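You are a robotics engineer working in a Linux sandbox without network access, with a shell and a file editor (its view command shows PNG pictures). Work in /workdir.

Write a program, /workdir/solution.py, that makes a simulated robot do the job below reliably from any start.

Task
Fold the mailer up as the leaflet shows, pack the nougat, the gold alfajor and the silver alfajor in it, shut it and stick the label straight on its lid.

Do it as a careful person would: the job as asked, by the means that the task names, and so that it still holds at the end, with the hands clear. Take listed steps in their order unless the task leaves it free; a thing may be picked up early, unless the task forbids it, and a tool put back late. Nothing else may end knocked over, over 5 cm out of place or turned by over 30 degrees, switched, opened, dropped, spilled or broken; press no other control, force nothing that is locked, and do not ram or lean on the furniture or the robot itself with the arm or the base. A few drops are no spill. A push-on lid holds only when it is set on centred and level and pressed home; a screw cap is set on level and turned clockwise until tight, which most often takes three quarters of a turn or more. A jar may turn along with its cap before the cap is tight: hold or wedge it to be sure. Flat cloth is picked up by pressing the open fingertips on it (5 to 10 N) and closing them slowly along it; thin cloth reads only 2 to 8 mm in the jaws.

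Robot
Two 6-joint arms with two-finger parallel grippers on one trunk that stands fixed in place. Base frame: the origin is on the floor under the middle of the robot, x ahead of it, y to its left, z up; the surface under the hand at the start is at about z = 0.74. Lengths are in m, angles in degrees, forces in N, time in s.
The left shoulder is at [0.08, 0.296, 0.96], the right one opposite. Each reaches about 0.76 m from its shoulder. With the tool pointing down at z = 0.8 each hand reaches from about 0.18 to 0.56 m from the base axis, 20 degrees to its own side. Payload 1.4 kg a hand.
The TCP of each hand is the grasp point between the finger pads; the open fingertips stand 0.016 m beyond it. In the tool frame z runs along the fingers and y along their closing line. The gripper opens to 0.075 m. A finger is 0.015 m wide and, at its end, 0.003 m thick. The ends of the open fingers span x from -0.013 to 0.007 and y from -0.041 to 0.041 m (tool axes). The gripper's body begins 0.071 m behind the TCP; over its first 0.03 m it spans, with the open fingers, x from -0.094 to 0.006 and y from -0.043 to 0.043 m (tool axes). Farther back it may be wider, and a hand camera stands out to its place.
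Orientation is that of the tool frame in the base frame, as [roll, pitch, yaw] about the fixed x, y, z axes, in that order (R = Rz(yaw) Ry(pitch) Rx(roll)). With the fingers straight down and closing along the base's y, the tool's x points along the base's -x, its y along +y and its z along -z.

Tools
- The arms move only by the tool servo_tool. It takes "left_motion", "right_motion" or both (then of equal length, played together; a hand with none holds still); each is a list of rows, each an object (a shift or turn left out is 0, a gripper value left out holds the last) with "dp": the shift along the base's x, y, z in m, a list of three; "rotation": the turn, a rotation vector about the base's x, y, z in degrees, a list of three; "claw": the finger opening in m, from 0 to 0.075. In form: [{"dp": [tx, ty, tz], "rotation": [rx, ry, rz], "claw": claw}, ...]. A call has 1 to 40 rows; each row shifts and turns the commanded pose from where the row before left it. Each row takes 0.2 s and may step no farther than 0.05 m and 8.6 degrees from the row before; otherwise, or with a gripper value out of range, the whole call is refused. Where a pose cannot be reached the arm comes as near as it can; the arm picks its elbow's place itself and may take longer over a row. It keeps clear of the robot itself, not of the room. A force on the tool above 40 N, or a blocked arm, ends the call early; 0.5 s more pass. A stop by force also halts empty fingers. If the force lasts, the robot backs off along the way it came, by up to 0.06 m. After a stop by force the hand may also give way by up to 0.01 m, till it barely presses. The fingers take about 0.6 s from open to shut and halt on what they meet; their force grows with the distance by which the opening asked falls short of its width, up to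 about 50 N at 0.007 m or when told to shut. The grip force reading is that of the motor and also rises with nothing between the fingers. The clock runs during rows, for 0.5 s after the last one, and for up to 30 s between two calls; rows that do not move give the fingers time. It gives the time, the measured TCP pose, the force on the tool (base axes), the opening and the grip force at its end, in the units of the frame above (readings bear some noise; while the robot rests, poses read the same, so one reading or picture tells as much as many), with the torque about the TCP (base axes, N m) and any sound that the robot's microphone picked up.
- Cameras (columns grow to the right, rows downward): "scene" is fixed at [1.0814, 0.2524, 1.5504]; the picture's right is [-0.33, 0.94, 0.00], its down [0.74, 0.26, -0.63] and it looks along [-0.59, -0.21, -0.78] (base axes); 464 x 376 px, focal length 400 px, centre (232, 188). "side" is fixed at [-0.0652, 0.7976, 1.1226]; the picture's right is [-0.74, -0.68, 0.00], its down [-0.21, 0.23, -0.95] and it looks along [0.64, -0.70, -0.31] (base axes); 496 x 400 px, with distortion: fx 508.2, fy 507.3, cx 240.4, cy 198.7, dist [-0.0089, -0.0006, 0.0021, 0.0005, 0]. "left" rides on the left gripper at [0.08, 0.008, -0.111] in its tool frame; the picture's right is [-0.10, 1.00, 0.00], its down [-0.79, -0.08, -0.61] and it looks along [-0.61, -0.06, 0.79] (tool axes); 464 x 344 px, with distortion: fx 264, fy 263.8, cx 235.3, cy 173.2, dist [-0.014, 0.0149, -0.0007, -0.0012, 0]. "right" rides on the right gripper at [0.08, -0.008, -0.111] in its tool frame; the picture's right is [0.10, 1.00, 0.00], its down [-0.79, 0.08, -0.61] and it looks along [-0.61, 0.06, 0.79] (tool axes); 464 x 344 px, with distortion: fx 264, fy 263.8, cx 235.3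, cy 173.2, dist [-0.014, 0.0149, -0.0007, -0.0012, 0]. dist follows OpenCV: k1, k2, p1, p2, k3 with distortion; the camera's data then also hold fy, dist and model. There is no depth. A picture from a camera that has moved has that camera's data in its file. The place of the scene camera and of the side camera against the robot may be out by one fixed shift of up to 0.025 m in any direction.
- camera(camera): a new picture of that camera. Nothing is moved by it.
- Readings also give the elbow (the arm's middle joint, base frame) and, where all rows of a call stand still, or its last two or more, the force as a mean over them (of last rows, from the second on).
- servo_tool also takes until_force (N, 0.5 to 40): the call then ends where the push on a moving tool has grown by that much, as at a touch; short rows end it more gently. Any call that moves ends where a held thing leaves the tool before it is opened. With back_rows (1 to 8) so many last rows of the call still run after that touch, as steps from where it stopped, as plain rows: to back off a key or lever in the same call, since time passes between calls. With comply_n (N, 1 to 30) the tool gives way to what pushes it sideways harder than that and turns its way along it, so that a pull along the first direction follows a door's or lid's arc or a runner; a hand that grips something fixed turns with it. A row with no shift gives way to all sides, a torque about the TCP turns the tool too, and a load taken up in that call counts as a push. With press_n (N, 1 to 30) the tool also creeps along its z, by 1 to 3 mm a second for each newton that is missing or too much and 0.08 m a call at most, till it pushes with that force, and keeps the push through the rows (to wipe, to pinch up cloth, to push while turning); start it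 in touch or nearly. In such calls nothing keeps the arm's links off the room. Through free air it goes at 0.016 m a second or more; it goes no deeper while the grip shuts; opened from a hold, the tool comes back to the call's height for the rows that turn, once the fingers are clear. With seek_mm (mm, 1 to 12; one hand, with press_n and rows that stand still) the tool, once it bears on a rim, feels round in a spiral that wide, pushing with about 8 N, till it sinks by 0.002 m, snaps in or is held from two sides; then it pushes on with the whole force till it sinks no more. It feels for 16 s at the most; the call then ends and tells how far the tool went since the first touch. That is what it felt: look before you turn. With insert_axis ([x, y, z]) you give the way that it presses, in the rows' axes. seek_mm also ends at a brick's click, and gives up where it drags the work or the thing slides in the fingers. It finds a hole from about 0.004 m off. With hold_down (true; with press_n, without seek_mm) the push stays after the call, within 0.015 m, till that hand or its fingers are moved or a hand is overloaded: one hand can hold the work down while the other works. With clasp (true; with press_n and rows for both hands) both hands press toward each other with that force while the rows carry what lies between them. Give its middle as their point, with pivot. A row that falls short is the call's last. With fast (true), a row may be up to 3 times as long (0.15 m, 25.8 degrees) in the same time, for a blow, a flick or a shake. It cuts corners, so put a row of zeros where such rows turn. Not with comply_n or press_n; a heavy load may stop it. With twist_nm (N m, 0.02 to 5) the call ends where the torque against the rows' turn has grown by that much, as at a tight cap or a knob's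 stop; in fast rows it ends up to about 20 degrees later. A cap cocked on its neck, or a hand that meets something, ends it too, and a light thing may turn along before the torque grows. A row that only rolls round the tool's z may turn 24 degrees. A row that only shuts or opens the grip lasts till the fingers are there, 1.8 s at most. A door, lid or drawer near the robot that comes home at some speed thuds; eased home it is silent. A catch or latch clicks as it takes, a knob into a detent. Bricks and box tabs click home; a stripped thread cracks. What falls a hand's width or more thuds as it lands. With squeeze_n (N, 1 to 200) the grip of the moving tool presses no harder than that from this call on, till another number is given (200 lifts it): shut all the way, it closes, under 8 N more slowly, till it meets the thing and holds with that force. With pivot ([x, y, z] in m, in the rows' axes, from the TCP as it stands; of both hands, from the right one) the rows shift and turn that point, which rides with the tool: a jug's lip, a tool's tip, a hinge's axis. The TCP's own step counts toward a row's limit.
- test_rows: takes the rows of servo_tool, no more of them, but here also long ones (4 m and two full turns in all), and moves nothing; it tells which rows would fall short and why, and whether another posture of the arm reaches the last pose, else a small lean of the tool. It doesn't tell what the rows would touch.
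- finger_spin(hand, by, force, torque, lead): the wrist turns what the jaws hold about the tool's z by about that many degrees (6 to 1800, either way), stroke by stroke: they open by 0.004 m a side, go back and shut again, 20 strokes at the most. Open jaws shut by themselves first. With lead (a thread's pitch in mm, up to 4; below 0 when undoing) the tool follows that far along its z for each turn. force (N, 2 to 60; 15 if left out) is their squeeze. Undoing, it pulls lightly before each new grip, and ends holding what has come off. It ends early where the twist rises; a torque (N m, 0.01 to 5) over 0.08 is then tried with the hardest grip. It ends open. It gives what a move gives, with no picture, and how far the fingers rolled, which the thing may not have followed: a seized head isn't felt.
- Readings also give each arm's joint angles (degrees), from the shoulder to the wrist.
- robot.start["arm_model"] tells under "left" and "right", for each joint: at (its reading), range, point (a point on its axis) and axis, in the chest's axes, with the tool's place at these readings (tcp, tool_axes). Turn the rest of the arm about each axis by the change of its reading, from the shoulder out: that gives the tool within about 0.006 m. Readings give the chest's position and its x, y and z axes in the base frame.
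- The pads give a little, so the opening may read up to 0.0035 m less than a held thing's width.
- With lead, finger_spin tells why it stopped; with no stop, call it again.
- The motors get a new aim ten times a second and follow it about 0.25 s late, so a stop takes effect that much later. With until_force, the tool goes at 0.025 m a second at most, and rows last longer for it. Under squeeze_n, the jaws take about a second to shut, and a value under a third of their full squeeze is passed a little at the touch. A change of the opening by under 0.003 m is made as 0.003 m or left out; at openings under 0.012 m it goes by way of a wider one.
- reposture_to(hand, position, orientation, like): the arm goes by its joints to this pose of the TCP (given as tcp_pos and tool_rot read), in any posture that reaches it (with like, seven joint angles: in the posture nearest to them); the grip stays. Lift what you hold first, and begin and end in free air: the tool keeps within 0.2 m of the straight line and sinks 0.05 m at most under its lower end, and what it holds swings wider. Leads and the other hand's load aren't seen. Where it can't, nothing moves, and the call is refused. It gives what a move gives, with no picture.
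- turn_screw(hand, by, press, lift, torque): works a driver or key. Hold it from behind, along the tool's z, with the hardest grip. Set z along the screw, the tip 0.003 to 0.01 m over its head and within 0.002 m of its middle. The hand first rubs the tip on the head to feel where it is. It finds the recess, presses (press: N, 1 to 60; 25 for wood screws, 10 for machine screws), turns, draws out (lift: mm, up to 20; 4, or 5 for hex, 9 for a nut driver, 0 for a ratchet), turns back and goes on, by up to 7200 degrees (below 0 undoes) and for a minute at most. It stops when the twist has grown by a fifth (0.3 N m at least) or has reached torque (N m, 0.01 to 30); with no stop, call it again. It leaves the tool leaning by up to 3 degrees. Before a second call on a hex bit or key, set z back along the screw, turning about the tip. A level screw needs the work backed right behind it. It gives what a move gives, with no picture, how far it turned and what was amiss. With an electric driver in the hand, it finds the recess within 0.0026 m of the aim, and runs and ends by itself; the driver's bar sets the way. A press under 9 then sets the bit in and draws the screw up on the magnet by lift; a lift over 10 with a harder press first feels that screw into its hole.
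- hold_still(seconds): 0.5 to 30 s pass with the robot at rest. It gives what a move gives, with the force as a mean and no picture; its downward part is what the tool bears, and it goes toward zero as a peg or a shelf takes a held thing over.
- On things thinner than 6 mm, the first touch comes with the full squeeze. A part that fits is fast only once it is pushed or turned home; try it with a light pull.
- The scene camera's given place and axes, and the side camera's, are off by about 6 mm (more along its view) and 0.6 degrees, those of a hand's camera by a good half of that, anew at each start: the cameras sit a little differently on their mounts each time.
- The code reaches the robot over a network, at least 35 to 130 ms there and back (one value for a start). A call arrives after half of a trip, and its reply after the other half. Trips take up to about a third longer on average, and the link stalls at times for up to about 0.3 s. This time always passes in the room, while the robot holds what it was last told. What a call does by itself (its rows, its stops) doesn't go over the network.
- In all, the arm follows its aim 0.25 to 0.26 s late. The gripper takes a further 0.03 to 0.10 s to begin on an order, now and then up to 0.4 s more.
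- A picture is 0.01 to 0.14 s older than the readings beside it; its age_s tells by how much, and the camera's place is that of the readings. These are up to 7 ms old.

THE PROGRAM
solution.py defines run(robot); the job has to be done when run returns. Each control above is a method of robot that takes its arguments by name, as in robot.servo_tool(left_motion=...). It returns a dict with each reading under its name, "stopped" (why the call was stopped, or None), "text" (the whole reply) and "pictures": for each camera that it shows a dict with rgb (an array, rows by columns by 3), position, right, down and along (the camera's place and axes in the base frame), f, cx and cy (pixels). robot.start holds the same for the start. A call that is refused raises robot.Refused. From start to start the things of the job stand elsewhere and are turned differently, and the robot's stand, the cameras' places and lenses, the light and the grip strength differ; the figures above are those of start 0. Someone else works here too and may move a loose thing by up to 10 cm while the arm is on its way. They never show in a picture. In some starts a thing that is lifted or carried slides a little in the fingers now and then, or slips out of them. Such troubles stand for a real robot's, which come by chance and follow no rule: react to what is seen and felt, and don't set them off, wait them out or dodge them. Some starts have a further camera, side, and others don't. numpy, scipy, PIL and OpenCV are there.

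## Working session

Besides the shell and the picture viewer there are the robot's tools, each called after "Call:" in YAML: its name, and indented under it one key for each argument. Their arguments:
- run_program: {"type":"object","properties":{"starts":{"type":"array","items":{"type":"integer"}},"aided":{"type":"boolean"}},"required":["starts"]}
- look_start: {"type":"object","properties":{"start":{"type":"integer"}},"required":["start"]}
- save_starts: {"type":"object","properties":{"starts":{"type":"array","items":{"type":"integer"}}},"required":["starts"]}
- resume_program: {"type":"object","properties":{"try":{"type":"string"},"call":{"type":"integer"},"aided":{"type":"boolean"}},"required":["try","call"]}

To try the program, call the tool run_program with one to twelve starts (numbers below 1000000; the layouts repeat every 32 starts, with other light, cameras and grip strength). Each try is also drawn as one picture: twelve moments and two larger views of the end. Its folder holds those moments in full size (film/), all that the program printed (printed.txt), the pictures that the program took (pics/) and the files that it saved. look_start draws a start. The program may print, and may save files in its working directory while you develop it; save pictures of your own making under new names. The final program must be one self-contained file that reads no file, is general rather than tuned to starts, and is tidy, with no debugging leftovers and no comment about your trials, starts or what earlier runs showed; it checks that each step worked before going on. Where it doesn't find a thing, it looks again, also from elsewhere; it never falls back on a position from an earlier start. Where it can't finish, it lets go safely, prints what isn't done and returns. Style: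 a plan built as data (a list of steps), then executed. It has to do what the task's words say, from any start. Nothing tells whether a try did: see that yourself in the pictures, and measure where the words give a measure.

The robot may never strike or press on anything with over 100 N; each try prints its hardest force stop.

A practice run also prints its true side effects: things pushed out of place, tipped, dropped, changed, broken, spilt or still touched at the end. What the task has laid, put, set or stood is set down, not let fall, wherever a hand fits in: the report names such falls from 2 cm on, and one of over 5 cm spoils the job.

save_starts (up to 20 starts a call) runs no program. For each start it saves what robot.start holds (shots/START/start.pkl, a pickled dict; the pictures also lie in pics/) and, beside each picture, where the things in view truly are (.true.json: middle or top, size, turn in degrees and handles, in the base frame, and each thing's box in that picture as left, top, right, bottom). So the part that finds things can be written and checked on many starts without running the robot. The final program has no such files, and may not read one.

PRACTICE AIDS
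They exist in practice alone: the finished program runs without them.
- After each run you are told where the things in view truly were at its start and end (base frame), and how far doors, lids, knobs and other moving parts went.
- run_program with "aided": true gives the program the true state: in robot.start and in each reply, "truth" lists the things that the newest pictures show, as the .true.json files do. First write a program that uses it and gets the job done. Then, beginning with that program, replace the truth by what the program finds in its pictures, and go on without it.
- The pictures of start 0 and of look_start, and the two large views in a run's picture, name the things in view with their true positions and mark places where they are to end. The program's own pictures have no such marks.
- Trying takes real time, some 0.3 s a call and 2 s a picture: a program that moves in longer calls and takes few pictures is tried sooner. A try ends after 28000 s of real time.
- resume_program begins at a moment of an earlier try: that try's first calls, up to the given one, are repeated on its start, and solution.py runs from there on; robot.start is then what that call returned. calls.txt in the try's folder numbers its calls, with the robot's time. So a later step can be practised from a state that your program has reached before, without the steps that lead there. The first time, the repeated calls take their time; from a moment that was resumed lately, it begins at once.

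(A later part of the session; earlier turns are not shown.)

Call:
run_program:
  starts: [192,195,198,201,203,205,215,222,229,243,251,255]
  aided: true

```text
start 192: the program ran to its end; ended at 1387 s after 688 calls; force stops 0; side effects: none; picture: runs/076_start192/film.png
truly, at the start (base frame, m): mailer middle [0.406, 0.216, 0.741], turned -84.0 degrees; nougat middle [0.714, 0.411, 0.748], turned 0.0 degrees; mailer inside top [0.41, 0.217, 0.743], turned -84.0 degrees; gold alfajor middle [0.444, -0.077, 0.749], turned -172.0 degrees; silver alfajor middle [0.501, -0.228, 0.749], turned -175.0 degrees; label middle [0.529, -0.093, 0.815], turned -94.0 degrees; mailer front wall middle [0.316, 0.207, 0.741], turned to -0.0 degrees (shut 90.0, open 0.0); mailer left front ear middle [0.307, 0.311, 0.741], turned to -0.0 degrees (shut 90.0, open 0.0); mailer right front ear middle [0.327, 0.104, 0.741], turned to -0.0 degrees (shut 90.0, open 0.0); mailer left outer wall middle [0.394, 0.336, 0.741], turned to -0.0 degrees (shut 90.0, open 0.0); mailer right inner wall middle [0.426, 0.018, 0.741], turned to 0.0 degrees (shut 90.0, open 0.0); mailer right outer wall middle [0.418, 0.097, 0.741], turned to -0.0 degrees (shut 90.0, open 0.0); mailer left wall top middle [0.39, 0.375, 0.741], turned to 0.0 degrees (shut 90.0, open 0.0); mailer right wall top middle [0.422, 0.057, 0.741], turned to 0.0 degrees (shut 90.0, open 0.0); mailer back wall middle [0.496, 0.225, 0.741], turned to -0.0 degrees (shut 90.0, open 0.0); mailer left back ear middle [0.484, 0.329, 0.741], turned to 0.0 degrees (shut 90.0, open 0.0)
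truly, at the end (base frame, m): mailer middle [0.362, 0.162, 0.741], turned -89.0 degrees; nougat middle [0.714, 0.411, 0.748], turned 0.0 degrees; mailer inside top [0.366, 0.162, 0.743], turned -89.0 degrees; gold alfajor middle [0.444, -0.077, 0.749], turned -172.0 degrees; silver alfajor middle [0.501, -0.228, 0.749], turned -175.0 degrees; label middle [0.529, -0.093, 0.815], turned -94.0 degrees; mailer left inner wall middle [0.359, 0.308, 0.792], turned to 57.6 degrees (shut 90.0, open 0.0); mailer left lid wing middle [0.422, 0.262, 0.866], turned to -1.0 degrees (shut 90.0, open 0.0); mailer left front ear middle [0.331, 0.244, 0.776], turned to 82.5 degrees (shut 90.0, open 0.0); mailer left wall top middle [0.359, 0.319, 0.756], turned to 44.8 degrees (shut 90.0, open 0.0); mailer tuck flap middle [0.428, 0.163, 0.952], turned to -0.0 degrees (shut 90.0, open 0.0); mailer left outer wall middle [0.36, 0.282, 0.747], turned to 9.3 degrees (shut 90.0, open 0.0); mailer left back ear middle [0.397, 0.257, 0.778], turned to 54.3 degrees (shut 90.0, open 0.0); mailer lid middle [0.423, 0.163, 0.867], turned to -0.2 degrees (shut 90.0, open 0.0); mailer front wall middle [0.309, 0.161, 0.778], turned to 90.9 degrees (shut 90.0, open 0.0); steel spout middle [0.341, -0.575, 0.764], turned -90.0 degrees
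truly, parts that move: mailer front wall turns from 90 (shut) to 0 (open) degrees: -0 at the start, -0 to 136.8 on the way, 90.9 at the end; mailer left front ear turns from 90 (shut) to 0 (open) degrees: -0 at the start, -2.8 to 139.8 on the way, 82.5 at the end; mailer right front ear turns from 90 (shut) to 0 (open) degrees: -0 at the start, -2.8 to 141.3 on the way, 89.5 at the end; mailer left outer wall turns from 90 (shut) to 0 (open) degrees: -0 at the start, -0 to 90.2 on the way, 9.3 at the end; mailer right inner wall turns from 90 (shut) to 0 (open) degrees: 0 at the start, 0 to 120.9 on the way, 89.5 at the end; mailer right outer wall turns from 90 (shut) to 0 (open) degrees: -0 at the start, -1.9 to 90.4 on the way, 89.6 at the end; mailer left wall top turns from 90 (shut) to 0 (open) degrees: 0 at the start, 0 to 98.6 on the way, 44.8 at the end; mailer right wall top turns from 90 (shut) to 0 (open) degrees: 0 at the start, -0.4 to 94.1 on the way, 89.9 at the end
UNFINISHED 23 Roll the step Roll did not work
UNFINISHED 23 Roll the step Roll did not work
UNFINISHED 23 Roll the step Roll did not work
UNFINISHED 23 Roll the hands cannot get at it
reached 23 sim 1387 real 2627 cpu 294

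start 195: the program ran to its end; ended at 734 s after 384 calls; force stops 0; side effects: none; picture: runs/076_start195/film.png
truly, at the start (base frame, m): mailer middle [0.443, 0.083, 0.741], turned -103.0 degrees; nougat middle [0.612, 0.225, 0.748], turned 1.0 degrees; mailer inside top [0.447, 0.083, 0.743], turned -103.0 degrees; gold alfajor middle [0.45, -0.239, 0.749], turned -171.0 degrees; silver alfajor middle [0.558, -0.463, 0.749], turned 23.0 degrees; label middle [0.574, -0.336, 0.815], turned -83.0 degrees; mailer right inner wall middle [0.396, -0.11, 0.741], turned to 0.0 degrees (shut 90.0, open 0.0); mailer right wall top middle [0.406, -0.072, 0.741], turned to 0.0 degrees (shut 90.0, open 0.0); mailer right outer wall middle [0.415, -0.033, 0.741], turned to -0.0 degrees (shut 90.0, open 0.0); mailer right front ear middle [0.332, 0.003, 0.741], turned to -0.0 degrees (shut 90.0, open 0.0); mailer left inner wall middle [0.489, 0.277, 0.741], turned to 0.0 degrees (shut 90.0, open 0.0); mailer right back ear middle [0.505, -0.038, 0.741], turned to 0.0 degrees (shut 90.0, open 0.0); mailer left wall top middle [0.48, 0.239, 0.741], turned to 0.0 degrees (shut 90.0, open 0.0); mailer left front ear middle [0.38, 0.205, 0.741], turned to -0.0 degrees (shut 90.0, open 0.0); label feeder middle [0.614, -0.331, 0.777], turned -83.0 degrees; mailer left outer wall middle [0.471, 0.2, 0.741], turned to -0.0 degrees (shut 90.0, open 0.0)
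truly, at the end (base frame, m): mailer middle [0.451, 0.063, 0.742], turned -109.0 degrees; nougat middle [0.607, 0.307, 0.748], turned -3.0 degrees; mailer inside top [0.455, 0.062, 0.743], turned -109.0 degrees; gold alfajor middle [0.45, -0.239, 0.749], turned -171.0 degrees; silver alfajor middle [0.558, -0.463, 0.749], turned 23.0 degrees; label middle [0.574, -0.336, 0.815], turned -83.0 degrees; mailer left front ear middle [0.444, 0.153, 0.78], turned to 81.9 degrees (shut 90.0, open 0.0); mailer left inner wall middle [0.515, 0.252, 0.742], turned to -0.2 degrees (shut 90.0, open 0.0); mailer left wall top middle [0.502, 0.215, 0.742], turned to -0.1 degrees (shut 90.0, open 0.0); mailer front wall middle [0.395, 0.082, 0.777], turned to 82.1 degrees (shut 90.0, open 0.0); mailer right inner wall middle [0.387, -0.125, 0.742], turned to 0.1 degrees (shut 90.0, open 0.0); mailer left outer wall middle [0.489, 0.177, 0.742], turned to 0.2 degrees (shut 90.0, open 0.0); mailer right wall top middle [0.4, -0.088, 0.742], turned to -0.3 degrees (shut 90.0, open 0.0); label feeder middle [0.614, -0.331, 0.777], turned -83.0 degrees; mailer right outer wall middle [0.413, -0.051, 0.742], turned to 0.1 degrees (shut 90.0, open 0.0); mailer right front ear middle [0.391, -0.004, 0.78], turned to 82.0 degrees (shut 90.0, open 0.0)
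truly, parts that move: mailer right inner wall turns from 90 (shut) to 0 (open) degrees: 0 at the start, -0.1 to 0.8 on the way, 0.1 at the end; mailer right wall top turns from 90 (shut) to 0 (open) degrees: 0 at the start, -0.3 to 0.9 on the way, -0.3 at the end; mailer right outer wall turns from 90 (shut) to 0 (open) degrees: -0 at the start, -1.1 to 0.5 on the way, 0.1 at the end; mailer right front ear turns from 90 (shut) to 0 (open) degrees: -0 at the start, -5.6 to 140.3 on the way, 82 at the end; mailer left inner wall turns from 90 (shut) to 0 (open) degrees: 0 at the start, -0.5 to 0 on the way, -0.2 at the end; mailer right back ear turns from 90 (shut) to 0 (open) degrees: 0 at the start, -0.1 to 141.8 on the way, 81.7 at the end; mailer left wall top turns from 90 (shut) to 0 (open) degrees: 0 at the start, -0.3 to 0 on the way, -0.1 at the end; mailer left front ear turns from 90 (shut) to 0 (open) degrees: -0 at the start, -5.6 to 140.4 on the way, 81.9 at the end
UNFINISHED 16 Carry the hands cannot get at it
UNFINISHED 16 Carry the hands cannot get at it
UNFINISHED 16 Carry the hands cannot get at it
UNFINISHED 16 Carry the hands cannot get at it
reached 16 sim 734 real 1317 cpu 200

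start 198: the program ran to its end; ended at 2320 s after 1201 calls; force stops 2, the hardest at 40 N; side effects: none; picture: runs/076_start198/film.png
truly, at the start (base frame, m): mailer middle [0.369, 0.189, 0.741], turned -77.0 degrees; nougat middle [0.741, 0.278, 0.748], turned 73.0 degrees; mailer inside top [0.373, 0.19, 0.743], turned -77.0 degrees; gold alfajor middle [0.33, -0.078, 0.749], turned 54.0 degrees; silver alfajor middle [0.432, -0.351, 0.749], turned -15.0 degrees; label middle [0.428, -0.19, 0.815], turned -73.0 degrees; label feeder middle [0.467, -0.178, 0.777], turned -73.0 degrees; mailer front wall middle [0.281, 0.169, 0.741], turned to -0.0 degrees (shut 90.0, open 0.0); mailer right front ear middle [0.306, 0.068, 0.741], turned to -0.0 degrees (shut 90.0, open 0.0); mailer right inner wall middle [0.414, -0.005, 0.741], turned to 0.0 degrees (shut 90.0, open 0.0); mailer left front ear middle [0.259, 0.271, 0.741], turned to -0.0 degrees (shut 90.0, open 0.0); mailer right wall top middle [0.405, 0.034, 0.741], turned to 0.0 degrees (shut 90.0, open 0.0); mailer right outer wall middle [0.396, 0.072, 0.741], turned to -0.0 degrees (shut 90.0, open 0.0); mailer left outer wall middle [0.342, 0.306, 0.741], turned to -0.0 degrees (shut 90.0, open 0.0); mailer back wall middle [0.457, 0.21, 0.741], turned to -0.0 degrees (shut 90.0, open 0.0); mailer right back ear middle [0.479, 0.108, 0.741], turned to 0.0 degrees (shut 90.0, open 0.0)
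truly, at the end (base frame, m): mailer middle [0.421, 0.019, 0.741], turned -94.0 degrees; nougat middle [0.421, -0.021, 0.751], turned -8.0 degrees; mailer inside top [0.425, 0.019, 0.743], turned -94.0 degrees; gold alfajor middle [0.431, 0.04, 0.752], turned -44.0 degrees; silver alfajor middle [0.429, 0.039, 0.77], turned 0.0 degrees; label middle [0.428, 0.001, 0.814], turned -95.0 degrees; label feeder middle [0.467, -0.178, 0.777], turned -73.0 degrees; soda charger middle [0.4, -0.605, 0.78], turned -90.0 degrees; mailer left wall top middle [0.427, 0.099, 0.814], turned to 90.5 degrees (shut 90.0, open 0.0); mailer left front ear middle [0.397, 0.101, 0.777], turned to 89.5 degrees (shut 90.0, open 0.0); mailer right wall top middle [0.415, -0.061, 0.815], turned to 87.1 degrees (shut 90.0, open 0.0); mailer left outer wall middle [0.428, 0.102, 0.778], turned to 89.6 degrees (shut 90.0, open 0.0); mailer left inner wall middle [0.427, 0.095, 0.779], turned to 88.9 degrees (shut 90.0, open 0.0); mailer left lid wing middle [0.429, 0.091, 0.785], turned to 89.2 degrees (shut 90.0, open 0.0); mailer right front ear middle [0.385, -0.059, 0.777], turned to 89.5 degrees (shut 90.0, open 0.0); mailer right outer wall middle [0.415, -0.064, 0.778], turned to 89.6 degrees (shut 90.0, open 0.0)
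truly, parts that move: mailer front wall turns from 90 (shut) to 0 (open) degrees: -0 at the start, -0 to 137 on the way, 89.3 at the end; mailer right front ear turns from 90 (shut) to 0 (open) degrees: -0 at the start, -3.1 to 142 on the way, 89.5 at the end; mailer right inner wall turns from 90 (shut) to 0 (open) degrees: 0 at the start, -0.1 to 123.1 on the way, 92.3 at the end; mailer left front ear turns from 90 (shut) to 0 (open) degrees: -0 at the start, -2.9 to 139.6 on the way, 89.5 at the end; mailer right wall top turns from 90 (shut) to 0 (open) degrees: 0 at the start, -0.3 to 91.2 on the way, 87.1 at the end; mailer right outer wall turns from 90 (shut) to 0 (open) degrees: -0 at the start, -1.9 to 90.4 on the way, 89.6 at the end; mailer left outer wall turns from 90 (shut) to 0 (open) degrees: -0 at the start, -1 to 90.3 on the way, 89.6 at the end; mailer back wall turns from 90 (shut) to 0 (open) degrees: -0 at the start, -0.6 to 91 on the way, 91 at the end
UNFINISHED 10 Pry the step Pry did not work
UNFINISHED 10 Pry the step Pry did not work
UNFINISHED 33 Pick things do not stay where they were seen
reached 53 sim 2319 real 3433 cpu 431

start 201: the program ran to its end; ended at 1527 s after 737 calls; force stops 0; side effects: none; picture: runs/076_start201/film.png
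truly, at the start (base frame, m): mailer middle [0.46, 0.159, 0.741], turned -82.0 degrees; nougat middle [0.718, 0.327, 0.748], turned -154.0 degrees; mailer inside top [0.464, 0.16, 0.743], turned -82.0 degrees; gold alfajor middle [0.607, -0.04, 0.749], turned -53.0 degrees; silver alfajor middle [0.385, -0.311, 0.749], turned 65.0 degrees; label middle [0.545, -0.209, 0.815], turned -80.0 degrees; mailer front wall middle [0.371, 0.147, 0.741], turned to -0.0 degrees (shut 90.0, open 0.0); mailer left front ear middle [0.357, 0.25, 0.741], turned to -0.0 degrees (shut 90.0, open 0.0); mailer right front ear middle [0.387, 0.044, 0.741], turned to -0.0 degrees (shut 90.0, open 0.0); mailer right inner wall middle [0.489, -0.038, 0.741], turned to 0.0 degrees (shut 90.0, open 0.0); mailer right wall top middle [0.483, 0.001, 0.741], turned to 0.0 degrees (shut 90.0, open 0.0); mailer right outer wall middle [0.477, 0.041, 0.741], turned to -0.0 degrees (shut 90.0, open 0.0); mailer left outer wall middle [0.443, 0.278, 0.741], turned to -0.0 degrees (shut 90.0, open 0.0); mailer left wall top middle [0.437, 0.318, 0.741], turned to 0.0 degrees (shut 90.0, open 0.0); label feeder middle [0.585, -0.202, 0.777], turned -80.0 degrees; mailer left inner wall middle [0.432, 0.356, 0.741], turned to 0.0 degrees (shut 90.0, open 0.0)
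truly, at the end (base frame, m): mailer middle [0.419, -0.004, 0.741], turned -96.0 degrees; nougat middle [0.413, -0.047, 0.751], turned 167.0 degrees; mailer inside top [0.423, -0.005, 0.743], turned -96.0 degrees; gold alfajor middle [0.423, 0.015, 0.752], turned -85.0 degrees; silver alfajor middle [0.424, 0.015, 0.77], turned 10.0 degrees; label middle [0.411, -0.02, 0.814], turned -96.0 degrees; steel spout middle [0.341, -0.625, 0.764], turned -90.0 degrees; mailer left wall top middle [0.428, 0.076, 0.815], turned to 90.0 degrees (shut 90.0, open 0.0); mailer right wall top middle [0.41, -0.084, 0.815], turned to 87.8 degrees (shut 90.0, open 0.0); mailer left front ear middle [0.397, 0.079, 0.777], turned to 89.5 degrees (shut 90.0, open 0.0); soda charger middle [0.45, -0.605, 0.78], turned -90.0 degrees; mailer left outer wall middle [0.428, 0.079, 0.778], turned to 89.6 degrees (shut 90.0, open 0.0); mailer right front ear middle [0.38, -0.081, 0.777], turned to 89.5 degrees (shut 90.0, open 0.0); mailer left inner wall middle [0.427, 0.072, 0.779], turned to 89.5 degrees (shut 90.0, open 0.0); mailer left lid wing middle [0.429, 0.068, 0.785], turned to 89.2 degrees (shut 90.0, open 0.0); mailer right outer wall middle [0.41, -0.087, 0.778], turned to 89.6 degrees (shut 90.0, open 0.0)
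truly, parts that move: mailer front wall turns from 90 (shut) to 0 (open) degrees: -0 at the start, -0 to 136.9 on the way, 89.3 at the end; mailer left front ear turns from 90 (shut) to 0 (open) degrees: -0 at the start, -2.9 to 140.3 on the way, 89.5 at the end; mailer right front ear turns from 90 (shut) to 0 (open) degrees: -0 at the start, -2.9 to 141.2 on the way, 89.5 at the end; mailer right inner wall turns from 90 (shut) to 0 (open) degrees: 0 at the start, 0 to 122.4 on the way, 91.6 at the end; mailer right wall top turns from 90 (shut) to 0 (open) degrees: 0 at the start, -0.1 to 92.4 on the way, 87.8 at the end; mailer right outer wall turns from 90 (shut) to 0 (open) degrees: -0 at the start, -1 to 90.4 on the way, 89.6 at the end; mailer left outer wall turns from 90 (shut) to 0 (open) degrees: -0 at the start, -0 to 90.3 on the way, 89.6 at the end; mailer left wall top turns from 90 (shut) to 0 (open) degrees: 0 at the start, 0 to 99 on the way, 90 at the end
reached 53 sim 1526 real 2623 cpu 321

start 203: the program ran to its end; ended at 1474 s after 820 calls; force stops 0; side effects: none; picture: runs/076_start203/film.png
truly, at the start (base frame, m): mailer middle [0.356, -0.028, 0.741], turned -77.0 degrees; nougat middle [0.56, 0.235, 0.748], turned 66.0 degrees; mailer inside top [0.36, -0.027, 0.743], turned -77.0 degrees; gold alfajor middle [0.24, -0.184, 0.749], turned -53.0 degrees; silver alfajor middle [0.288, -0.279, 0.749], turned 40.0 degrees; label middle [0.423, -0.317, 0.815], turned -81.0 degrees; mailer left front ear middle [0.246, 0.052, 0.741], turned to -0.0 degrees (shut 90.0, open 0.0); mailer left outer wall middle [0.329, 0.089, 0.741], turned to 0.0 degrees (shut 90.0, open 0.0); mailer front wall middle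 [0.269, -0.049, 0.741], turned to 0.0 degrees (shut 90.0, open 0.0); mailer left wall top middle [0.319, 0.127, 0.741], turned to 0.0 degrees (shut 90.0, open 0.0); mailer right front ear middle [0.294, -0.15, 0.741], turned to -0.0 degrees (shut 90.0, open 0.0); mailer right inner wall middle [0.403, -0.222, 0.741], turned to -0.0 degrees (shut 90.0, open 0.0); mailer right wall top middle [0.394, -0.184, 0.742], turned to -0.0 degrees (shut 90.0, open 0.0); mailer right outer wall middle [0.384, -0.145, 0.741], turned to 0.0 degrees (shut 90.0, open 0.0); label feeder middle [0.463, -0.311, 0.777], turned -81.0 degrees; mailer left inner wall middle [0.31, 0.165, 0.741], turned to 0.0 degrees (shut 90.0, open 0.0)
truly, at the end (base frame, m): mailer middle [0.431, -0.008, 0.741], turned -96.0 degrees; nougat middle [0.434, -0.043, 0.751], turned -13.0 degrees; mailer inside top [0.435, -0.009, 0.743], turned -96.0 degrees; gold alfajor middle [0.241, -0.183, 0.749], turned -52.0 degrees; silver alfajor middle [0.288, -0.279, 0.749], turned 40.0 degrees; label middle [0.423, -0.317, 0.815], turned -81.0 degrees; label feeder middle [0.463, -0.311, 0.777], turned -81.0 degrees; mailer right lid wing middle [0.474, -0.113, 0.866], turned to 0.9 degrees (shut 90.0, open 0.0); mailer left lid wing middle [0.495, 0.084, 0.866], turned to 0.5 degrees (shut 90.0, open 0.0); mailer left wall top middle [0.44, 0.071, 0.815], turned to 90.1 degrees (shut 90.0, open 0.0); mailer right wall top middle [0.422, -0.088, 0.815], turned to 89.6 degrees (shut 90.0, open 0.0); mailer left front ear middle [0.409, 0.074, 0.777], turned to 89.5 degrees (shut 90.0, open 0.0); mailer right front ear middle [0.392, -0.085, 0.777], turned to 89.5 degrees (shut 90.0, open 0.0); mailer left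 outer wall middle [0.44, 0.075, 0.778], turned to 89.6 degrees (shut 90.0, open 0.0); mailer right outer wall middle [0.422, -0.092, 0.778], turned to 89.6 degrees (shut 90.0, open 0.0); mailer left inner wall middle [0.439, 0.067, 0.779], turned to 89.4 degrees (shut 90.0, open 0.0)
truly, parts that move: mailer left front ear turns from 90 (shut) to 0 (open) degrees: -0 at the start, -5.6 to 140.2 on the way, 89.5 at the end; mailer left outer wall turns from 90 (shut) to 0 (open) degrees: 0 at the start, -1.1 to 90.3 on the way, 89.6 at the end; mailer front wall turns from 90 (shut) to 0 (open) degrees: 0 at the start, 0 to 138.9 on the way, 89.3 at the end; mailer left wall top turns from 90 (shut) to 0 (open) degrees: 0 at the start, -0.1 to 99.1 on the way, 90.1 at the end; mailer right front ear turns from 90 (shut) to 0 (open) degrees: -0 at the start, -5.6 to 141 on the way, 89.5 at the end; mailer right inner wall turns from 90 (shut) to 0 (open) degrees: -0 at the start, -0 to 114.4 on the way, 89.9 at the end; mailer right wall top turns from 90 (shut) to 0 (open) degrees: -0 at the start, -0.4 to 91.1 on the way, 89.6 at the end; mailer right outer wall turns from 90 (shut) to 0 (open) degrees: 0 at the start, -2.3 to 90.3 on the way, 89.6 at the end
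UNFINISHED 32 Drag the step Drag did not work
UNFINISHED 32 Drag the step Drag did not work
UNFINISHED 32 Drag the step Drag did not work
UNFINISHED 32 Drag the step Drag did not work
reached 32 sim 1474 real 2525 cpu 374

start 205: the program ran to its end; ended at 1397 s after 787 calls; force stops 0; side effects: none; picture: runs/076_start205/film.png
truly, at the start (base frame, m): mailer middle [0.411, 0.157, 0.741], turned -82.0 degrees; nougat middle [0.734, 0.351, 0.748], turned -145.0 degrees; mailer inside top [0.414, 0.157, 0.743], turned -82.0 degrees; gold alfajor middle [0.411, -0.157, 0.749], turned 151.0 degrees; silver alfajor middle [0.381, -0.282, 0.749], turned -17.0 degrees; label middle [0.508, -0.173, 0.815], turned -72.0 degrees; mailer left front ear middle [0.308, 0.247, 0.741], turned to -0.0 degrees (shut 90.0, open 0.0); mailer front wall middle [0.321, 0.144, 0.741], turned to -0.0 degrees (shut 90.0, open 0.0); mailer left outer wall middle [0.393, 0.276, 0.741], turned to -0.0 degrees (shut 90.0, open 0.0); mailer left wall top middle [0.388, 0.315, 0.741], turned to 0.0 degrees (shut 90.0, open 0.0); mailer right inner wall middle [0.439, -0.04, 0.741], turned to 0.0 degrees (shut 90.0, open 0.0); mailer right front ear middle [0.337, 0.041, 0.741], turned to -0.0 degrees (shut 90.0, open 0.0); mailer right wall top middle [0.433, -0.001, 0.741], turned to 0.0 degrees (shut 90.0, open 0.0); mailer left inner wall middle [0.382, 0.354, 0.741], turned to 0.0 degrees (shut 90.0, open 0.0); mailer left back ear middle [0.484, 0.272, 0.741], turned to 0.0 degrees (shut 90.0, open 0.0); mailer back wall middle [0.5, 0.17, 0.741], turned to -0.0 degrees (shut 90.0, open 0.0)
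truly, at the end (base frame, m): mailer middle [0.462, -0.018, 0.741], turned -101.0 degrees; nougat middle [0.452, -0.056, 0.751], turned 160.0 degrees; mailer inside top [0.466, -0.019, 0.743], turned -101.0 degrees; gold alfajor middle [0.474, 0.001, 0.752], turned 99.0 degrees; silver alfajor middle [0.472, 0.0, 0.77], turned -42.0 degrees; label middle [0.508, -0.173, 0.815], turned -72.0 degrees; steel spout middle [0.341, -0.575, 0.764], turned -90.0 degrees; soda charger middle [0.45, -0.555, 0.78], turned -90.0 degrees; mailer right lid wing middle [0.5, -0.126, 0.866], turned to -1.3 degrees (shut 90.0, open 0.0); mailer right wall top middle [0.446, -0.097, 0.815], turned to 87.7 degrees (shut 90.0, open 0.0); white filler sleeve middle [0.45, -0.61, 0.779], turned -90.0 degrees; red trigger middle [0.375, -0.645, 0.769], turned -90.0 degrees; mailer right front ear middle [0.417, -0.091, 0.777], turned to 89.5 degrees (shut 90.0, open 0.0); drying block middle [0.405, -0.61, 0.76], turned -90.0 degrees; mailer right outer wall middle [0.446, -0.1, 0.778], turned to 89.6 degrees (shut 90.0, open 0.0); mailer right inner wall middle [0.447, -0.093, 0.779], turned to 91.8 degrees (shut 90.0, open 0.0)
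truly, parts that move: mailer left front ear turns from 90 (shut) to 0 (open) degrees: -0 at the start, -5 to 140.5 on the way, 89.5 at the end; mailer front wall turns from 90 (shut) to 0 (open) degrees: -0 at the start, -0 to 138.5 on the way, 89.6 at the end; mailer left outer wall turns from 90 (shut) to 0 (open) degrees: -0 at the start, -0.1 to 90.2 on the way, 89.6 at the end; mailer left wall top turns from 90 (shut) to 0 (open) degrees: 0 at the start, -0.1 to 98.1 on the way, 90.4 at the end; mailer right inner wall turns from 90 (shut) to 0 (open) degrees: 0 at the start, 0 to 121.3 on the way, 91.8 at the end; mailer right front ear turns from 90 (shut) to 0 (open) degrees: -0 at the start, -5 to 140.5 on the way, 89.5 at the end; mailer right wall top turns from 90 (shut) to 0 (open) degrees: 0 at the start, -0.3 to 91.1 on the way, 87.7 at the end; mailer left inner wall turns from 90 (shut) to 0 (open) degrees: 0 at the start, -0.1 to 108.9 on the way, 89 at the end
UNFINISHED 33 Pick things do not stay where they were seen
UNFINISHED 45 Wings the step Wings did not work
UNFINISHED 45 Wings the hands cannot get at it
UNFINISHED 45 Wings the hands cannot get at it
UNFINISHED 45 Wings the hands cannot get at it
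reached 45 sim 1383 real 2370 cpu 298

start 215: the program ran to its end; ended at 1577 s after 761 calls; force stops 1, the hardest at 40 N; side effects: none; picture: runs/076_start215/film.png
truly, at the start (base frame, m): mailer middle [0.327, 0.048, 0.741], turned -93.0 degrees; nougat middle [0.598, 0.192, 0.748], turned 104.0 degrees; mailer inside top [0.331, 0.048, 0.743], turned -93.0 degrees; gold alfajor middle [0.266, -0.229, 0.749], turned -15.0 degrees; silver alfajor middle [0.409, -0.44, 0.749], turned -127.0 degrees; label middle [0.36, -0.267, 0.815], turned -71.0 degrees; soda charger middle [0.35, -0.705, 0.78], turned -90.0 degrees; steel spout middle [0.241, -0.725, 0.764], turned -90.0 degrees; mailer front wall middle [0.237, 0.052, 0.741], turned to -0.0 degrees (shut 90.0, open 0.0); mailer right front ear middle [0.234, -0.052, 0.741], turned to -0.0 degrees (shut 90.0, open 0.0); white filler sleeve middle [0.35, -0.76, 0.779], turned -90.0 degrees; mailer right outer wall middle [0.322, -0.072, 0.741], turned to -0.0 degrees (shut 90.0, open 0.0); dip tube middle [0.35, -0.815, 0.839], turned -90.0 degrees; mailer left front ear middle [0.243, 0.156, 0.741], turned to -0.0 degrees (shut 90.0, open 0.0); drying block middle [0.305, -0.76, 0.76], turned -90.0 degrees; mailer back wall middle [0.418, 0.044, 0.741], turned to -0.0 degrees (shut 90.0, open 0.0)
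truly, at the end (base frame, m): mailer middle [0.47, -0.006, 0.741], turned -91.0 degrees; nougat middle [0.474, -0.047, 0.751], turned -7.0 degrees; gold alfajor middle [0.476, 0.013, 0.752], turned -143.0 degrees; silver alfajor middle [0.472, 0.012, 0.77], turned -133.0 degrees; label middle [0.276, -0.31, 0.74], turned -52.0 degrees; label feeder middle [0.394, -0.259, 0.777], turned -65.0 degrees; mailer right wall top middle [0.47, -0.086, 0.815], turned to 88.9 degrees (shut 90.0, open 0.0); mailer right front ear middle [0.439, -0.086, 0.777], turned to 89.5 degrees (shut 90.0, open 0.0); mailer right outer wall middle [0.47, -0.09, 0.778], turned to 89.6 degrees (shut 90.0, open 0.0); mailer left wall top middle [0.471, 0.074, 0.815], turned to 89.7 degrees (shut 90.0, open 0.0); mailer right inner wall middle [0.47, -0.082, 0.779], turned to 90.6 degrees (shut 90.0, open 0.0); mailer right lid wing middle [0.472, -0.078, 0.785], turned to 89.1 degrees (shut 90.0, open 0.0); mailer left front ear middle [0.441, 0.074, 0.777], turned to 89.5 degrees (shut 90.0, open 0.0); mailer left outer wall middle [0.471, 0.078, 0.778], turned to 89.6 degrees (shut 90.0, open 0.0); mailer left inner wall middle [0.471, 0.07, 0.779], turned to 89.7 degrees (shut 90.0, open 0.0); mailer left lid wing middle [0.473, 0.066, 0.785], turned to 89.2 degrees (shut 90.0, open 0.0)
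truly, parts that move: mailer front wall turns from 90 (shut) to 0 (open) degrees: -0 at the start, -0 to 137.9 on the way, 89.3 at the end; mailer right front ear turns from 90 (shut) to 0 (open) degrees: -0 at the start, -4.1 to 141.5 on the way, 89.5 at the end; mailer right outer wall turns from 90 (shut) to 0 (open) degrees: -0 at the start, -0.6 to 90.3 on the way, 89.6 at the end; mailer left front ear turns from 90 (shut) to 0 (open) degrees: -0 at the start, -4.1 to 140.5 on the way, 89.5 at the end; mailer back wall turns from 90 (shut) to 0 (open) degrees: -0 at the start, -0.5 to 91.6 on the way, 91 at the end; mailer left outer wall turns from 90 (shut) to 0 (open) degrees: -0 at the start, -0 to 90.3 on the way, 89.6 at the end; mailer right wall top turns from 90 (shut) to 0 (open) degrees: 0 at the start, -0.5 to 91.4 on the way, 88.9 at the end; mailer right back ear turns from 90 (shut) to 0 (open) degrees: 0 at the start, 0 to 141.2 on the way, 89.5 at the end
UNFINISHED 30 Put the nougat slips from the fingers
UNFINISHED 49 Inspect the label is not to be seen
UNFINISHED 49 Inspect the label is not to be seen
UNFINISHED 49 Inspect the label is not to be seen
UNFINISHED 49 Inspect the label is not to be seen
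reached 49 sim 1556 real 2658 cpu 393

start 222: the program ran to its end; ended at 2373 s after 1064 calls; force stops 1, the hardest at 40 N; side effects: none; picture: runs/076_start222/film.png
truly, at the start (base frame, m): mailer middle [0.463, -0.04, 0.741], turned -62.0 degrees; nougat middle [0.772, 0.15, 0.748], turned 73.0 degrees; mailer inside top [0.467, -0.038, 0.743], turned -62.0 degrees; gold alfajor middle [0.402, -0.321, 0.749], turned -95.0 degrees; silver alfajor middle [0.513, -0.478, 0.749], turned 34.0 degrees; label middle [0.563, -0.32, 0.815], turned -107.0 degrees; mailer left front ear middle [0.336, 0.01, 0.741], turned to -0.0 degrees (shut 90.0, open 0.0); mailer left wall top middle [0.388, 0.101, 0.741], turned to 0.0 degrees (shut 90.0, open 0.0); mailer left inner wall middle [0.37, 0.136, 0.741], turned to 0.0 degrees (shut 90.0, open 0.0); mailer left outer wall middle [0.407, 0.066, 0.741], turned to -0.0 degrees (shut 90.0, open 0.0); mailer front wall middle [0.384, -0.082, 0.741], turned to -0.0 degrees (shut 90.0, open 0.0); mailer left back ear middle [0.493, 0.094, 0.741], turned to 0.0 degrees (shut 90.0, open 0.0); mailer right front ear middle [0.434, -0.174, 0.741], turned to -0.0 degrees (shut 90.0, open 0.0); mailer back wall middle [0.543, 0.003, 0.741], turned to -0.0 degrees (shut 90.0, open 0.0); mailer right outer wall middle [0.52, -0.146, 0.741], turned to -0.0 degrees (shut 90.0, open 0.0); mailer left lid wing middle [0.575, 0.132, 0.741], turned to 0.0 degrees (shut 90.0, open 0.0)
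truly, at the end (base frame, m): mailer middle [0.437, 0.001, 0.741], turned -93.0 degrees; nougat middle [0.437, -0.039, 0.751], turned 170.0 degrees; mailer inside top [0.441, 0.001, 0.743], turned -93.0 degrees; gold alfajor middle [0.44, 0.02, 0.752], turned -16.0 degrees; silver alfajor middle [0.442, 0.022, 0.77], turned 33.0 degrees; label middle [0.445, -0.017, 0.814], turned -94.0 degrees; mailer left wall top middle [0.442, 0.081, 0.814], turned to 90.4 degrees (shut 90.0, open 0.0); mailer left front ear middle [0.411, 0.083, 0.777], turned to 89.5 degrees (shut 90.0, open 0.0); mailer right wall top middle [0.432, -0.079, 0.815], turned to 89.5 degrees (shut 90.0, open 0.0); mailer left outer wall middle [0.442, 0.084, 0.778], turned to 89.6 degrees (shut 90.0, open 0.0); mailer right front ear middle [0.402, -0.077, 0.777], turned to 89.5 degrees (shut 90.0, open 0.0); mailer left inner wall middle [0.441, 0.077, 0.779], turned to 89.0 degrees (shut 90.0, open 0.0); mailer left lid wing middle [0.443, 0.073, 0.785], turned to 89.2 degrees (shut 90.0, open 0.0); mailer right outer wall middle [0.432, -0.083, 0.778], turned to 89.6 degrees (shut 90.0, open 0.0); mailer right inner wall middle [0.432, -0.075, 0.779], turned to 89.9 degrees (shut 90.0, open 0.0); mailer right lid wing middle [0.435, -0.072, 0.785], turned to 89.2 degrees (shut 90.0, open 0.0)
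truly, parts that move: mailer left front ear turns from 90 (shut) to 0 (open) degrees: -0 at the start, -2.4 to 140.3 on the way, 89.5 at the end; mailer left wall top turns from 90 (shut) to 0 (open) degrees: 0 at the start, -0.8 to 99.4 on the way, 90.4 at the end; mailer left inner wall turns from 90 (shut) to 0 (open) degrees: 0 at the start, -0.6 to 109.4 on the way, 89 at the end; mailer left outer wall turns from 90 (shut) to 0 (open) degrees: -0 at the start, -0 to 90.3 on the way, 89.6 at the end; mailer front wall turns from 90 (shut) to 0 (open) degrees: -0 at the start, -0 to 136.5 on the way, 89.3 at the end; mailer left back ear turns from 90 (shut) to 0 (open) degrees: 0 at the start, 0 to 141.9 on the way, 89.5 at the end; mailer right front ear turns from 90 (shut) to 0 (open) degrees: -0 at the start, -2.4 to 140.8 on the way, 89.5 at the end; mailer back wall turns from 90 (shut) to 0 (open) degrees: -0 at the start, -0.5 to 91.3 on the way, 91 at the end
UNFINISHED 28 Drag things do not stay where they were seen
UNFINISHED 28 Drag things do not stay where they were seen
UNFINISHED 28 Drag the step Drag did not work
reached 53 sim 2372 real 3560 cpu 657

start 229: the program ran to its end; ended at 1630 s after 812 calls; force stops 0; side effects: none; picture: runs/076_start229/film.png
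truly, at the start (base frame, m): mailer middle [0.375, 0.137, 0.741], turned -84.0 degrees; nougat middle [0.694, 0.323, 0.748], turned 86.0 degrees; mailer inside top [0.379, 0.137, 0.743], turned -84.0 degrees; gold alfajor middle [0.313, -0.131, 0.749], turned 95.0 degrees; silver alfajor middle [0.425, -0.28, 0.749], turned -57.0 degrees; label middle [0.455, -0.136, 0.815], turned -109.0 degrees; mailer left outer wall middle [0.364, 0.256, 0.741], turned to -0.0 degrees (shut 90.0, open 0.0); mailer front wall middle [0.285, 0.128, 0.741], turned to -0.0 degrees (shut 90.0, open 0.0); mailer left front ear middle [0.276, 0.232, 0.741], turned to -0.0 degrees (shut 90.0, open 0.0); mailer left wall top middle [0.36, 0.296, 0.741], turned to 0.0 degrees (shut 90.0, open 0.0); mailer back wall middle [0.465, 0.146, 0.741], turned to -0.0 degrees (shut 90.0, open 0.0); mailer left back ear middle [0.454, 0.249, 0.741], turned to 0.0 degrees (shut 90.0, open 0.0); mailer left inner wall middle [0.356, 0.335, 0.741], turned to 0.0 degrees (shut 90.0, open 0.0); mailer right front ear middle [0.297, 0.025, 0.741], turned to -0.0 degrees (shut 90.0, open 0.0); mailer right outer wall middle [0.387, 0.017, 0.741], turned to -0.0 degrees (shut 90.0, open 0.0); mailer right back ear middle [0.474, 0.042, 0.741], turned to 0.0 degrees (shut 90.0, open 0.0)
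truly, at the end (base frame, m): mailer middle [0.43, 0.027, 0.741], turned -90.0 degrees; nougat middle [0.429, -0.013, 0.751], turned -5.0 degrees; mailer inside top [0.434, 0.027, 0.743], turned -90.0 degrees; gold alfajor middle [0.441, 0.047, 0.752], turned -7.0 degrees; silver alfajor middle [0.444, 0.048, 0.77], turned -61.0 degrees; label middle [0.431, 0.009, 0.814], turned -91.0 degrees; mailer left wall top middle [0.43, 0.107, 0.815], turned to 83.6 degrees (shut 90.0, open 0.0); soda charger middle [0.4, -0.605, 0.78], turned -90.0 degrees; steel spout middle [0.291, -0.625, 0.764], turned -90.0 degrees; mailer left front ear middle [0.4, 0.107, 0.777], turned to 89.5 degrees (shut 90.0, open 0.0); mailer left outer wall middle [0.43, 0.111, 0.778], turned to 89.7 degrees (shut 90.0, open 0.0); mailer left inner wall middle [0.43, 0.104, 0.779], turned to 96.5 degrees (shut 90.0, open 0.0); mailer left lid wing middle [0.432, 0.1, 0.785], turned to 88.5 degrees (shut 90.0, open 0.0); mailer left back ear middle [0.459, 0.107, 0.776], turned to 89.5 degrees (shut 90.0, open 0.0); label feeder middle [0.493, -0.149, 0.777], turned -109.0 degrees; white filler sleeve middle [0.4, -0.66, 0.779], turned -90.0 degrees
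truly, parts that move: mailer left outer wall turns from 90 (shut) to 0 (open) degrees: -0 at the start, -1.1 to 90.3 on the way, 89.7 at the end; mailer front wall turns from 90 (shut) to 0 (open) degrees: -0 at the start, -0 to 137.8 on the way, 89.3 at the end; mailer left front ear turns from 90 (shut) to 0 (open) degrees: -0 at the start, -4 to 140.4 on the way, 89.5 at the end; mailer left wall top turns from 90 (shut) to 0 (open) degrees: 0 at the start, 0 to 99.2 on the way, 83.6 at the end; mailer back wall turns from 90 (shut) to 0 (open) degrees: -0 at the start, -0.5 to 91 on the way, 91 at the end; mailer left back ear turns from 90 (shut) to 0 (open) degrees: 0 at the start, 0 to 141.9 on the way, 89.5 at the end; mailer left inner wall turns from 90 (shut) to 0 (open) degrees: 0 at the start, 0 to 106.7 on the way, 96.5 at the end; mailer right front ear turns from 90 (shut) to 0 (open) degrees: -0 at the start, -4.1 to 140.6 on the way, 89.5 at the end
reached 53 sim 1629 real 2765 cpu 320

start 243: the program ran to its end; ended at 1729 s after 898 calls; force stops 1, the hardest at 40 N; side effects: none; picture: runs/076_start243/film.png
truly, at the start (base frame, m): mailer middle [0.289, 0.106, 0.741], turned -79.0 degrees; nougat middle [0.718, 0.239, 0.748], turned 51.0 degrees; mailer inside top [0.293, 0.107, 0.743], turned -79.0 degrees; gold alfajor middle [0.238, -0.167, 0.749], turned 155.0 degrees; silver alfajor middle [0.351, -0.365, 0.749], turned 113.0 degrees; label middle [0.414, -0.235, 0.815], turned -89.0 degrees; mailer right inner wall middle [0.328, -0.089, 0.741], turned to 0.0 degrees (shut 90.0, open 0.0); mailer right wall top middle [0.32, -0.051, 0.741], turned to 0.0 degrees (shut 90.0, open 0.0); mailer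 right outer wall middle [0.312, -0.012, 0.741], turned to -0.0 degrees (shut 90.0, open 0.0); mailer right front ear middle [0.222, -0.013, 0.741], turned to -0.0 degrees (shut 90.0, open 0.0); label feeder middle [0.455, -0.235, 0.777], turned -89.0 degrees; mailer front wall middle [0.2, 0.088, 0.741], turned to -0.0 degrees (shut 90.0, open 0.0); mailer back wall middle [0.378, 0.124, 0.741], turned to -0.0 degrees (shut 90.0, open 0.0); mailer right back ear middle [0.396, 0.021, 0.741], turned to 0.0 degrees (shut 90.0, open 0.0); mailer left front ear middle [0.181, 0.191, 0.741], turned to -0.0 degrees (shut 90.0, open 0.0); mailer left outer wall middle [0.266, 0.224, 0.741], turned to -0.0 degrees (shut 90.0, open 0.0)
truly, at the end (base frame, m): mailer middle [0.429, 0.006, 0.741], turned -97.0 degrees; nougat middle [0.425, -0.027, 0.751], turned -13.0 degrees; mailer inside top [0.433, 0.006, 0.743], turned -97.0 degrees; gold alfajor middle [0.238, -0.167, 0.749], turned 155.0 degrees; silver alfajor middle [0.351, -0.365, 0.749], turned 113.0 degrees; label middle [0.414, -0.235, 0.815], turned -89.0 degrees; label feeder middle [0.455, -0.235, 0.777], turned -89.0 degrees; mailer right lid wing middle [0.471, -0.098, 0.866], turned to 0.1 degrees (shut 90.0, open 0.0); mailer left wall top middle [0.439, 0.086, 0.815], turned to 90.1 degrees (shut 90.0, open 0.0); mailer left lid wing middle [0.495, 0.098, 0.866], turned to 0.4 degrees (shut 90.0, open 0.0); mailer left front ear middle [0.409, 0.089, 0.777], turned to 89.5 degrees (shut 90.0, open 0.0); soda charger middle [0.35, -0.655, 0.78], turned -90.0 degrees; mailer right wall top middle [0.42, -0.073, 0.815], turned to 88.3 degrees (shut 90.0, open 0.0); mailer left outer wall middle [0.439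, 0.089, 0.778], turned to 89.6 degrees (shut 90.0, open 0.0); steel spout middle [0.241, -0.675, 0.764], turned -90.0 degrees; mailer left inner wall middle [0.438, 0.082, 0.779], turned to 89.4 degrees (shut 90.0, open 0.0)
truly, parts that move: mailer right inner wall turns from 90 (shut) to 0 (open) degrees: 0 at the start, 0 to 121.5 on the way, 91.2 at the end; mailer right wall top turns from 90 (shut) to 0 (open) degrees: 0 at the start, -0.4 to 91.3 on the way, 88.3 at the end; mailer right outer wall turns from 90 (shut) to 0 (open) degrees: -0 at the start, -2.3 to 90.4 on the way, 89.6 at the end; mailer right front ear turns from 90 (shut) to 0 (open) degrees: -0 at the start, -5 to 141.3 on the way, 89.5 at the end; mailer front wall turns from 90 (shut) to 0 (open) degrees: -0 at the start, -0 to 138.5 on the way, 89.4 at the end; mailer back wall turns from 90 (shut) to 0 (open) degrees: -0 at the start, -0.4 to 90.4 on the way, 89.6 at the end; mailer right back ear turns from 90 (shut) to 0 (open) degrees: 0 at the start, 0 to 141.6 on the way, 89.5 at the end; mailer left front ear turns from 90 (shut) to 0 (open) degrees: -0 at the start, -5 to 140.7 on the way, 89.5 at the end
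UNFINISHED 32 Drag the step Drag did not work
UNFINISHED 32 Drag the step Drag did not work
UNFINISHED 32 Drag the step Drag did not work
UNFINISHED 32 Drag the step Drag did not work
reached 32 sim 1729 real 2750 cpu 382

start 251: the program ran to its end; ended at 1421 s after 664 calls; force stops 0; side effects: none; picture: runs/076_start251/film.png
truly, at the start (base frame, m): mailer middle [0.429, 0.095, 0.741], turned -100.0 degrees; nougat middle [0.636, 0.274, 0.748], turned -107.0 degrees; mailer inside top [0.433, 0.094, 0.743], turned -100.0 degrees; gold alfajor middle [0.37, -0.239, 0.749], turned 115.0 degrees; silver alfajor middle [0.588, -0.135, 0.749], turned -43.0 degrees; label middle [0.478, -0.348, 0.815], turned -71.0 degrees; mailer front wall middle [0.34, 0.11, 0.741], turned to -0.0 degrees (shut 90.0, open 0.0); mailer left front ear middle [0.358, 0.212, 0.741], turned to -0.0 degrees (shut 90.0, open 0.0); mailer right front ear middle [0.324, 0.007, 0.741], turned to -0.0 degrees (shut 90.0, open 0.0); mailer left outer wall middle [0.449, 0.213, 0.741], turned to -0.0 degrees (shut 90.0, open 0.0); mailer right inner wall middle [0.396, -0.101, 0.741], turned to 0.0 degrees (shut 90.0, open 0.0); mailer left wall top middle [0.456, 0.253, 0.741], turned to 0.0 degrees (shut 90.0, open 0.0); mailer right wall top middle [0.402, -0.063, 0.741], turned to 0.0 degrees (shut 90.0, open 0.0); mailer right outer wall middle [0.409, -0.023, 0.741], turned to -0.0 degrees (shut 90.0, open 0.0); mailer left inner wall middle [0.462, 0.291, 0.741], turned to 0.0 degrees (shut 90.0, open 0.0); mailer back wall middle [0.518, 0.08, 0.741], turned to -0.0 degrees (shut 90.0, open 0.0)
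truly, at the end (base frame, m): mailer middle [0.438, 0.011, 0.741], turned -92.0 degrees; nougat middle [0.442, -0.026, 0.751], turned 0.0 degrees; mailer inside top [0.442, 0.01, 0.743], turned -92.0 degrees; gold alfajor middle [0.438, 0.032, 0.752], turned 145.0 degrees; silver alfajor middle [0.438, 0.029, 0.77], turned -76.0 degrees; label middle [0.442, -0.007, 0.814], turned -94.0 degrees; label feeder middle [0.516, -0.334, 0.777], turned -71.0 degrees; mailer left wall top middle [0.441, 0.091, 0.814], turned to 90.4 degrees (shut 90.0, open 0.0); mailer right wall top middle [0.435, -0.07, 0.815], turned to 89.8 degrees (shut 90.0, open 0.0); mailer left front ear middle [0.411, 0.092, 0.777], turned to 89.5 degrees (shut 90.0, open 0.0); mailer right front ear middle [0.404, -0.068, 0.777], turned to 89.5 degrees (shut 90.0, open 0.0); mailer left outer wall middle [0.441, 0.094, 0.778], turned to 89.6 degrees (shut 90.0, open 0.0); mailer right outer wall middle [0.435, -0.073, 0.778], turned to 89.6 degrees (shut 90.0, open 0.0); mailer left inner wall middle [0.441, 0.087, 0.779], turned to 89.1 degrees (shut 90.0, open 0.0); mailer left lid wing middle [0.443, 0.083, 0.785], turned to 89.2 degrees (shut 90.0, open 0.0); mailer right inner wall middle [0.435, -0.066, 0.779], turned to 89.6 degrees (shut 90.0, open 0.0)
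truly, parts that move: mailer front wall turns from 90 (shut) to 0 (open) degrees: -0 at the start, -0 to 138.6 on the way, 89.3 at the end; mailer left front ear turns from 90 (shut) to 0 (open) degrees: -0 at the start, -5.2 to 140.4 on the way, 89.5 at the end; mailer right front ear turns from 90 (shut) to 0 (open) degrees: -0 at the start, -5.2 to 141.7 on the way, 89.5 at the end; mailer left outer wall turns from 90 (shut) to 0 (open) degrees: -0 at the start, -0 to 90.3 on the way, 89.6 at the end; mailer right inner wall turns from 90 (shut) to 0 (open) degrees: 0 at the start, -0.1 to 113.7 on the way, 89.6 at the end; mailer left wall top turns from 90 (shut) to 0 (open) degrees: 0 at the start, 0 to 98.4 on the way, 90.4 at the end; mailer right wall top turns from 90 (shut) to 0 (open) degrees: 0 at the start, -0.2 to 92.2 on the way, 89.8 at the end; mailer right outer wall turns from 90 (shut) to 0 (open) degrees: -0 at the start, -1.1 to 90.3 on the way, 89.6 at the end
reached 53 sim 1420 real 2414 cpu 289

start 255: the program ran to its end; ended at 1604 s after 782 calls; force stops 0; side effects: none; picture: runs/076_start255/film.png
truly, at the start (base frame, m): mailer middle [0.434, 0.032, 0.741], turned -57.0 degrees; nougat middle [0.73, 0.266, 0.748], turned 61.0 degrees; mailer inside top [0.437, 0.034, 0.743], turned -57.0 degrees; gold alfajor middle [0.428, -0.188, 0.749], turned 112.0 degrees; silver alfajor middle [0.538, -0.401, 0.749], turned -139.0 degrees; label middle [0.533, -0.27, 0.815], turned -90.0 degrees; mailer left front ear middle [0.302, 0.07, 0.741], turned to -0.0 degrees (shut 90.0, open 0.0); mailer left outer wall middle [0.368, 0.132, 0.741], turned to -0.0 degrees (shut 90.0, open 0.0); mailer left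 wall top middle [0.346, 0.166, 0.741], turned to 0.0 degrees (shut 90.0, open 0.0); mailer left inner wall middle [0.324, 0.198, 0.741], turned to 0.0 degrees (shut 90.0, open 0.0); mailer front wall middle [0.359, -0.018, 0.741], turned to -0.0 degrees (shut 90.0, open 0.0); mailer left back ear middle [0.451, 0.168, 0.741], turned to 0.0 degrees (shut 90.0, open 0.0); mailer back wall middle [0.51, 0.082, 0.741], turned to -0.0 degrees (shut 90.0, open 0.0); mailer right front ear middle [0.417, -0.104, 0.741], turned to -0.0 degrees (shut 90.0, open 0.0); mailer left lid wing middle [0.529, 0.213, 0.741], turned to 0.0 degrees (shut 90.0, open 0.0); mailer right outer wall middle [0.5, -0.068, 0.741], turned to -0.0 degrees (shut 90.0, open 0.0)
truly, at the end (base frame, m): mailer middle [0.406, -0.015, 0.741], turned -98.0 degrees; nougat middle [0.405, -0.055, 0.751], turned -12.0 degrees; mailer inside top [0.41, -0.016, 0.743], turned -98.0 degrees; gold alfajor middle [0.416, 0.005, 0.752], turned 49.0 degrees; silver alfajor middle [0.417, 0.003, 0.77], turned -157.0 degrees; label middle [0.404, -0.031, 0.814], turned -99.0 degrees; mailer right wall top middle [0.395, -0.094, 0.815], turned to 88.6 degrees (shut 90.0, open 0.0); mailer left wall top middle [0.417, 0.064, 0.815], turned to 89.7 degrees (shut 90.0, open 0.0); mailer right front ear middle [0.365, -0.09, 0.777], turned to 89.5 degrees (shut 90.0, open 0.0); mailer left front ear middle [0.387, 0.069, 0.777], turned to 89.5 degrees (shut 90.0, open 0.0); mailer right outer wall middle [0.394, -0.098, 0.778], turned to 89.6 degrees (shut 90.0, open 0.0); mailer right inner wall middle [0.395, -0.091, 0.779], turned to 90.9 degrees (shut 90.0, open 0.0); mailer right lid wing middle [0.398, -0.087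, 0.785], turned to 89.2 degrees (shut 90.0, open 0.0); mailer left outer wall middle [0.418, 0.068, 0.778], turned to 89.6 degrees (shut 90.0, open 0.0); mailer right back ear middle [0.424, -0.098, 0.776], turned to 89.5 degrees (shut 90.0, open 0.0); mailer left inner wall middle [0.417, 0.061, 0.779], turned to 89.8 degrees (shut 90.0, open 0.0)
truly, parts that move: mailer left front ear turns from 90 (shut) to 0 (open) degrees: -0 at the start, -6.3 to 140.7 on the way, 89.5 at the end; mailer left outer wall turns from 90 (shut) to 0 (open) degrees: -0 at the start, -0 to 90.3 on the way, 89.6 at the end; mailer left wall top turns from 90 (shut) to 0 (open) degrees: 0 at the start, 0 to 98.5 on the way, 89.7 at the end; mailer left inner wall turns from 90 (shut) to 0 (open) degrees: 0 at the start, -0.1 to 107.8 on the way, 89.8 at the end; mailer front wall turns from 90 (shut) to 0 (open) degrees: -0 at the start, -0 to 139.3 on the way, 89.3 at the end; mailer left back ear turns from 90 (shut) to 0 (open) degrees: 0 at the start, 0 to 142.1 on the way, 89.5 at the end; mailer back wall turns from 90 (shut) to 0 (open) degrees: -0 at the start, -0.4 to 91.1 on the way, 91 at the end; mailer right front ear turns from 90 (shut) to 0 (open) degrees: -0 at the start, -6.3 to 141.7 on the way, 89.5 at the end
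reached 53 sim 1604 real 2677 cpu 335
```

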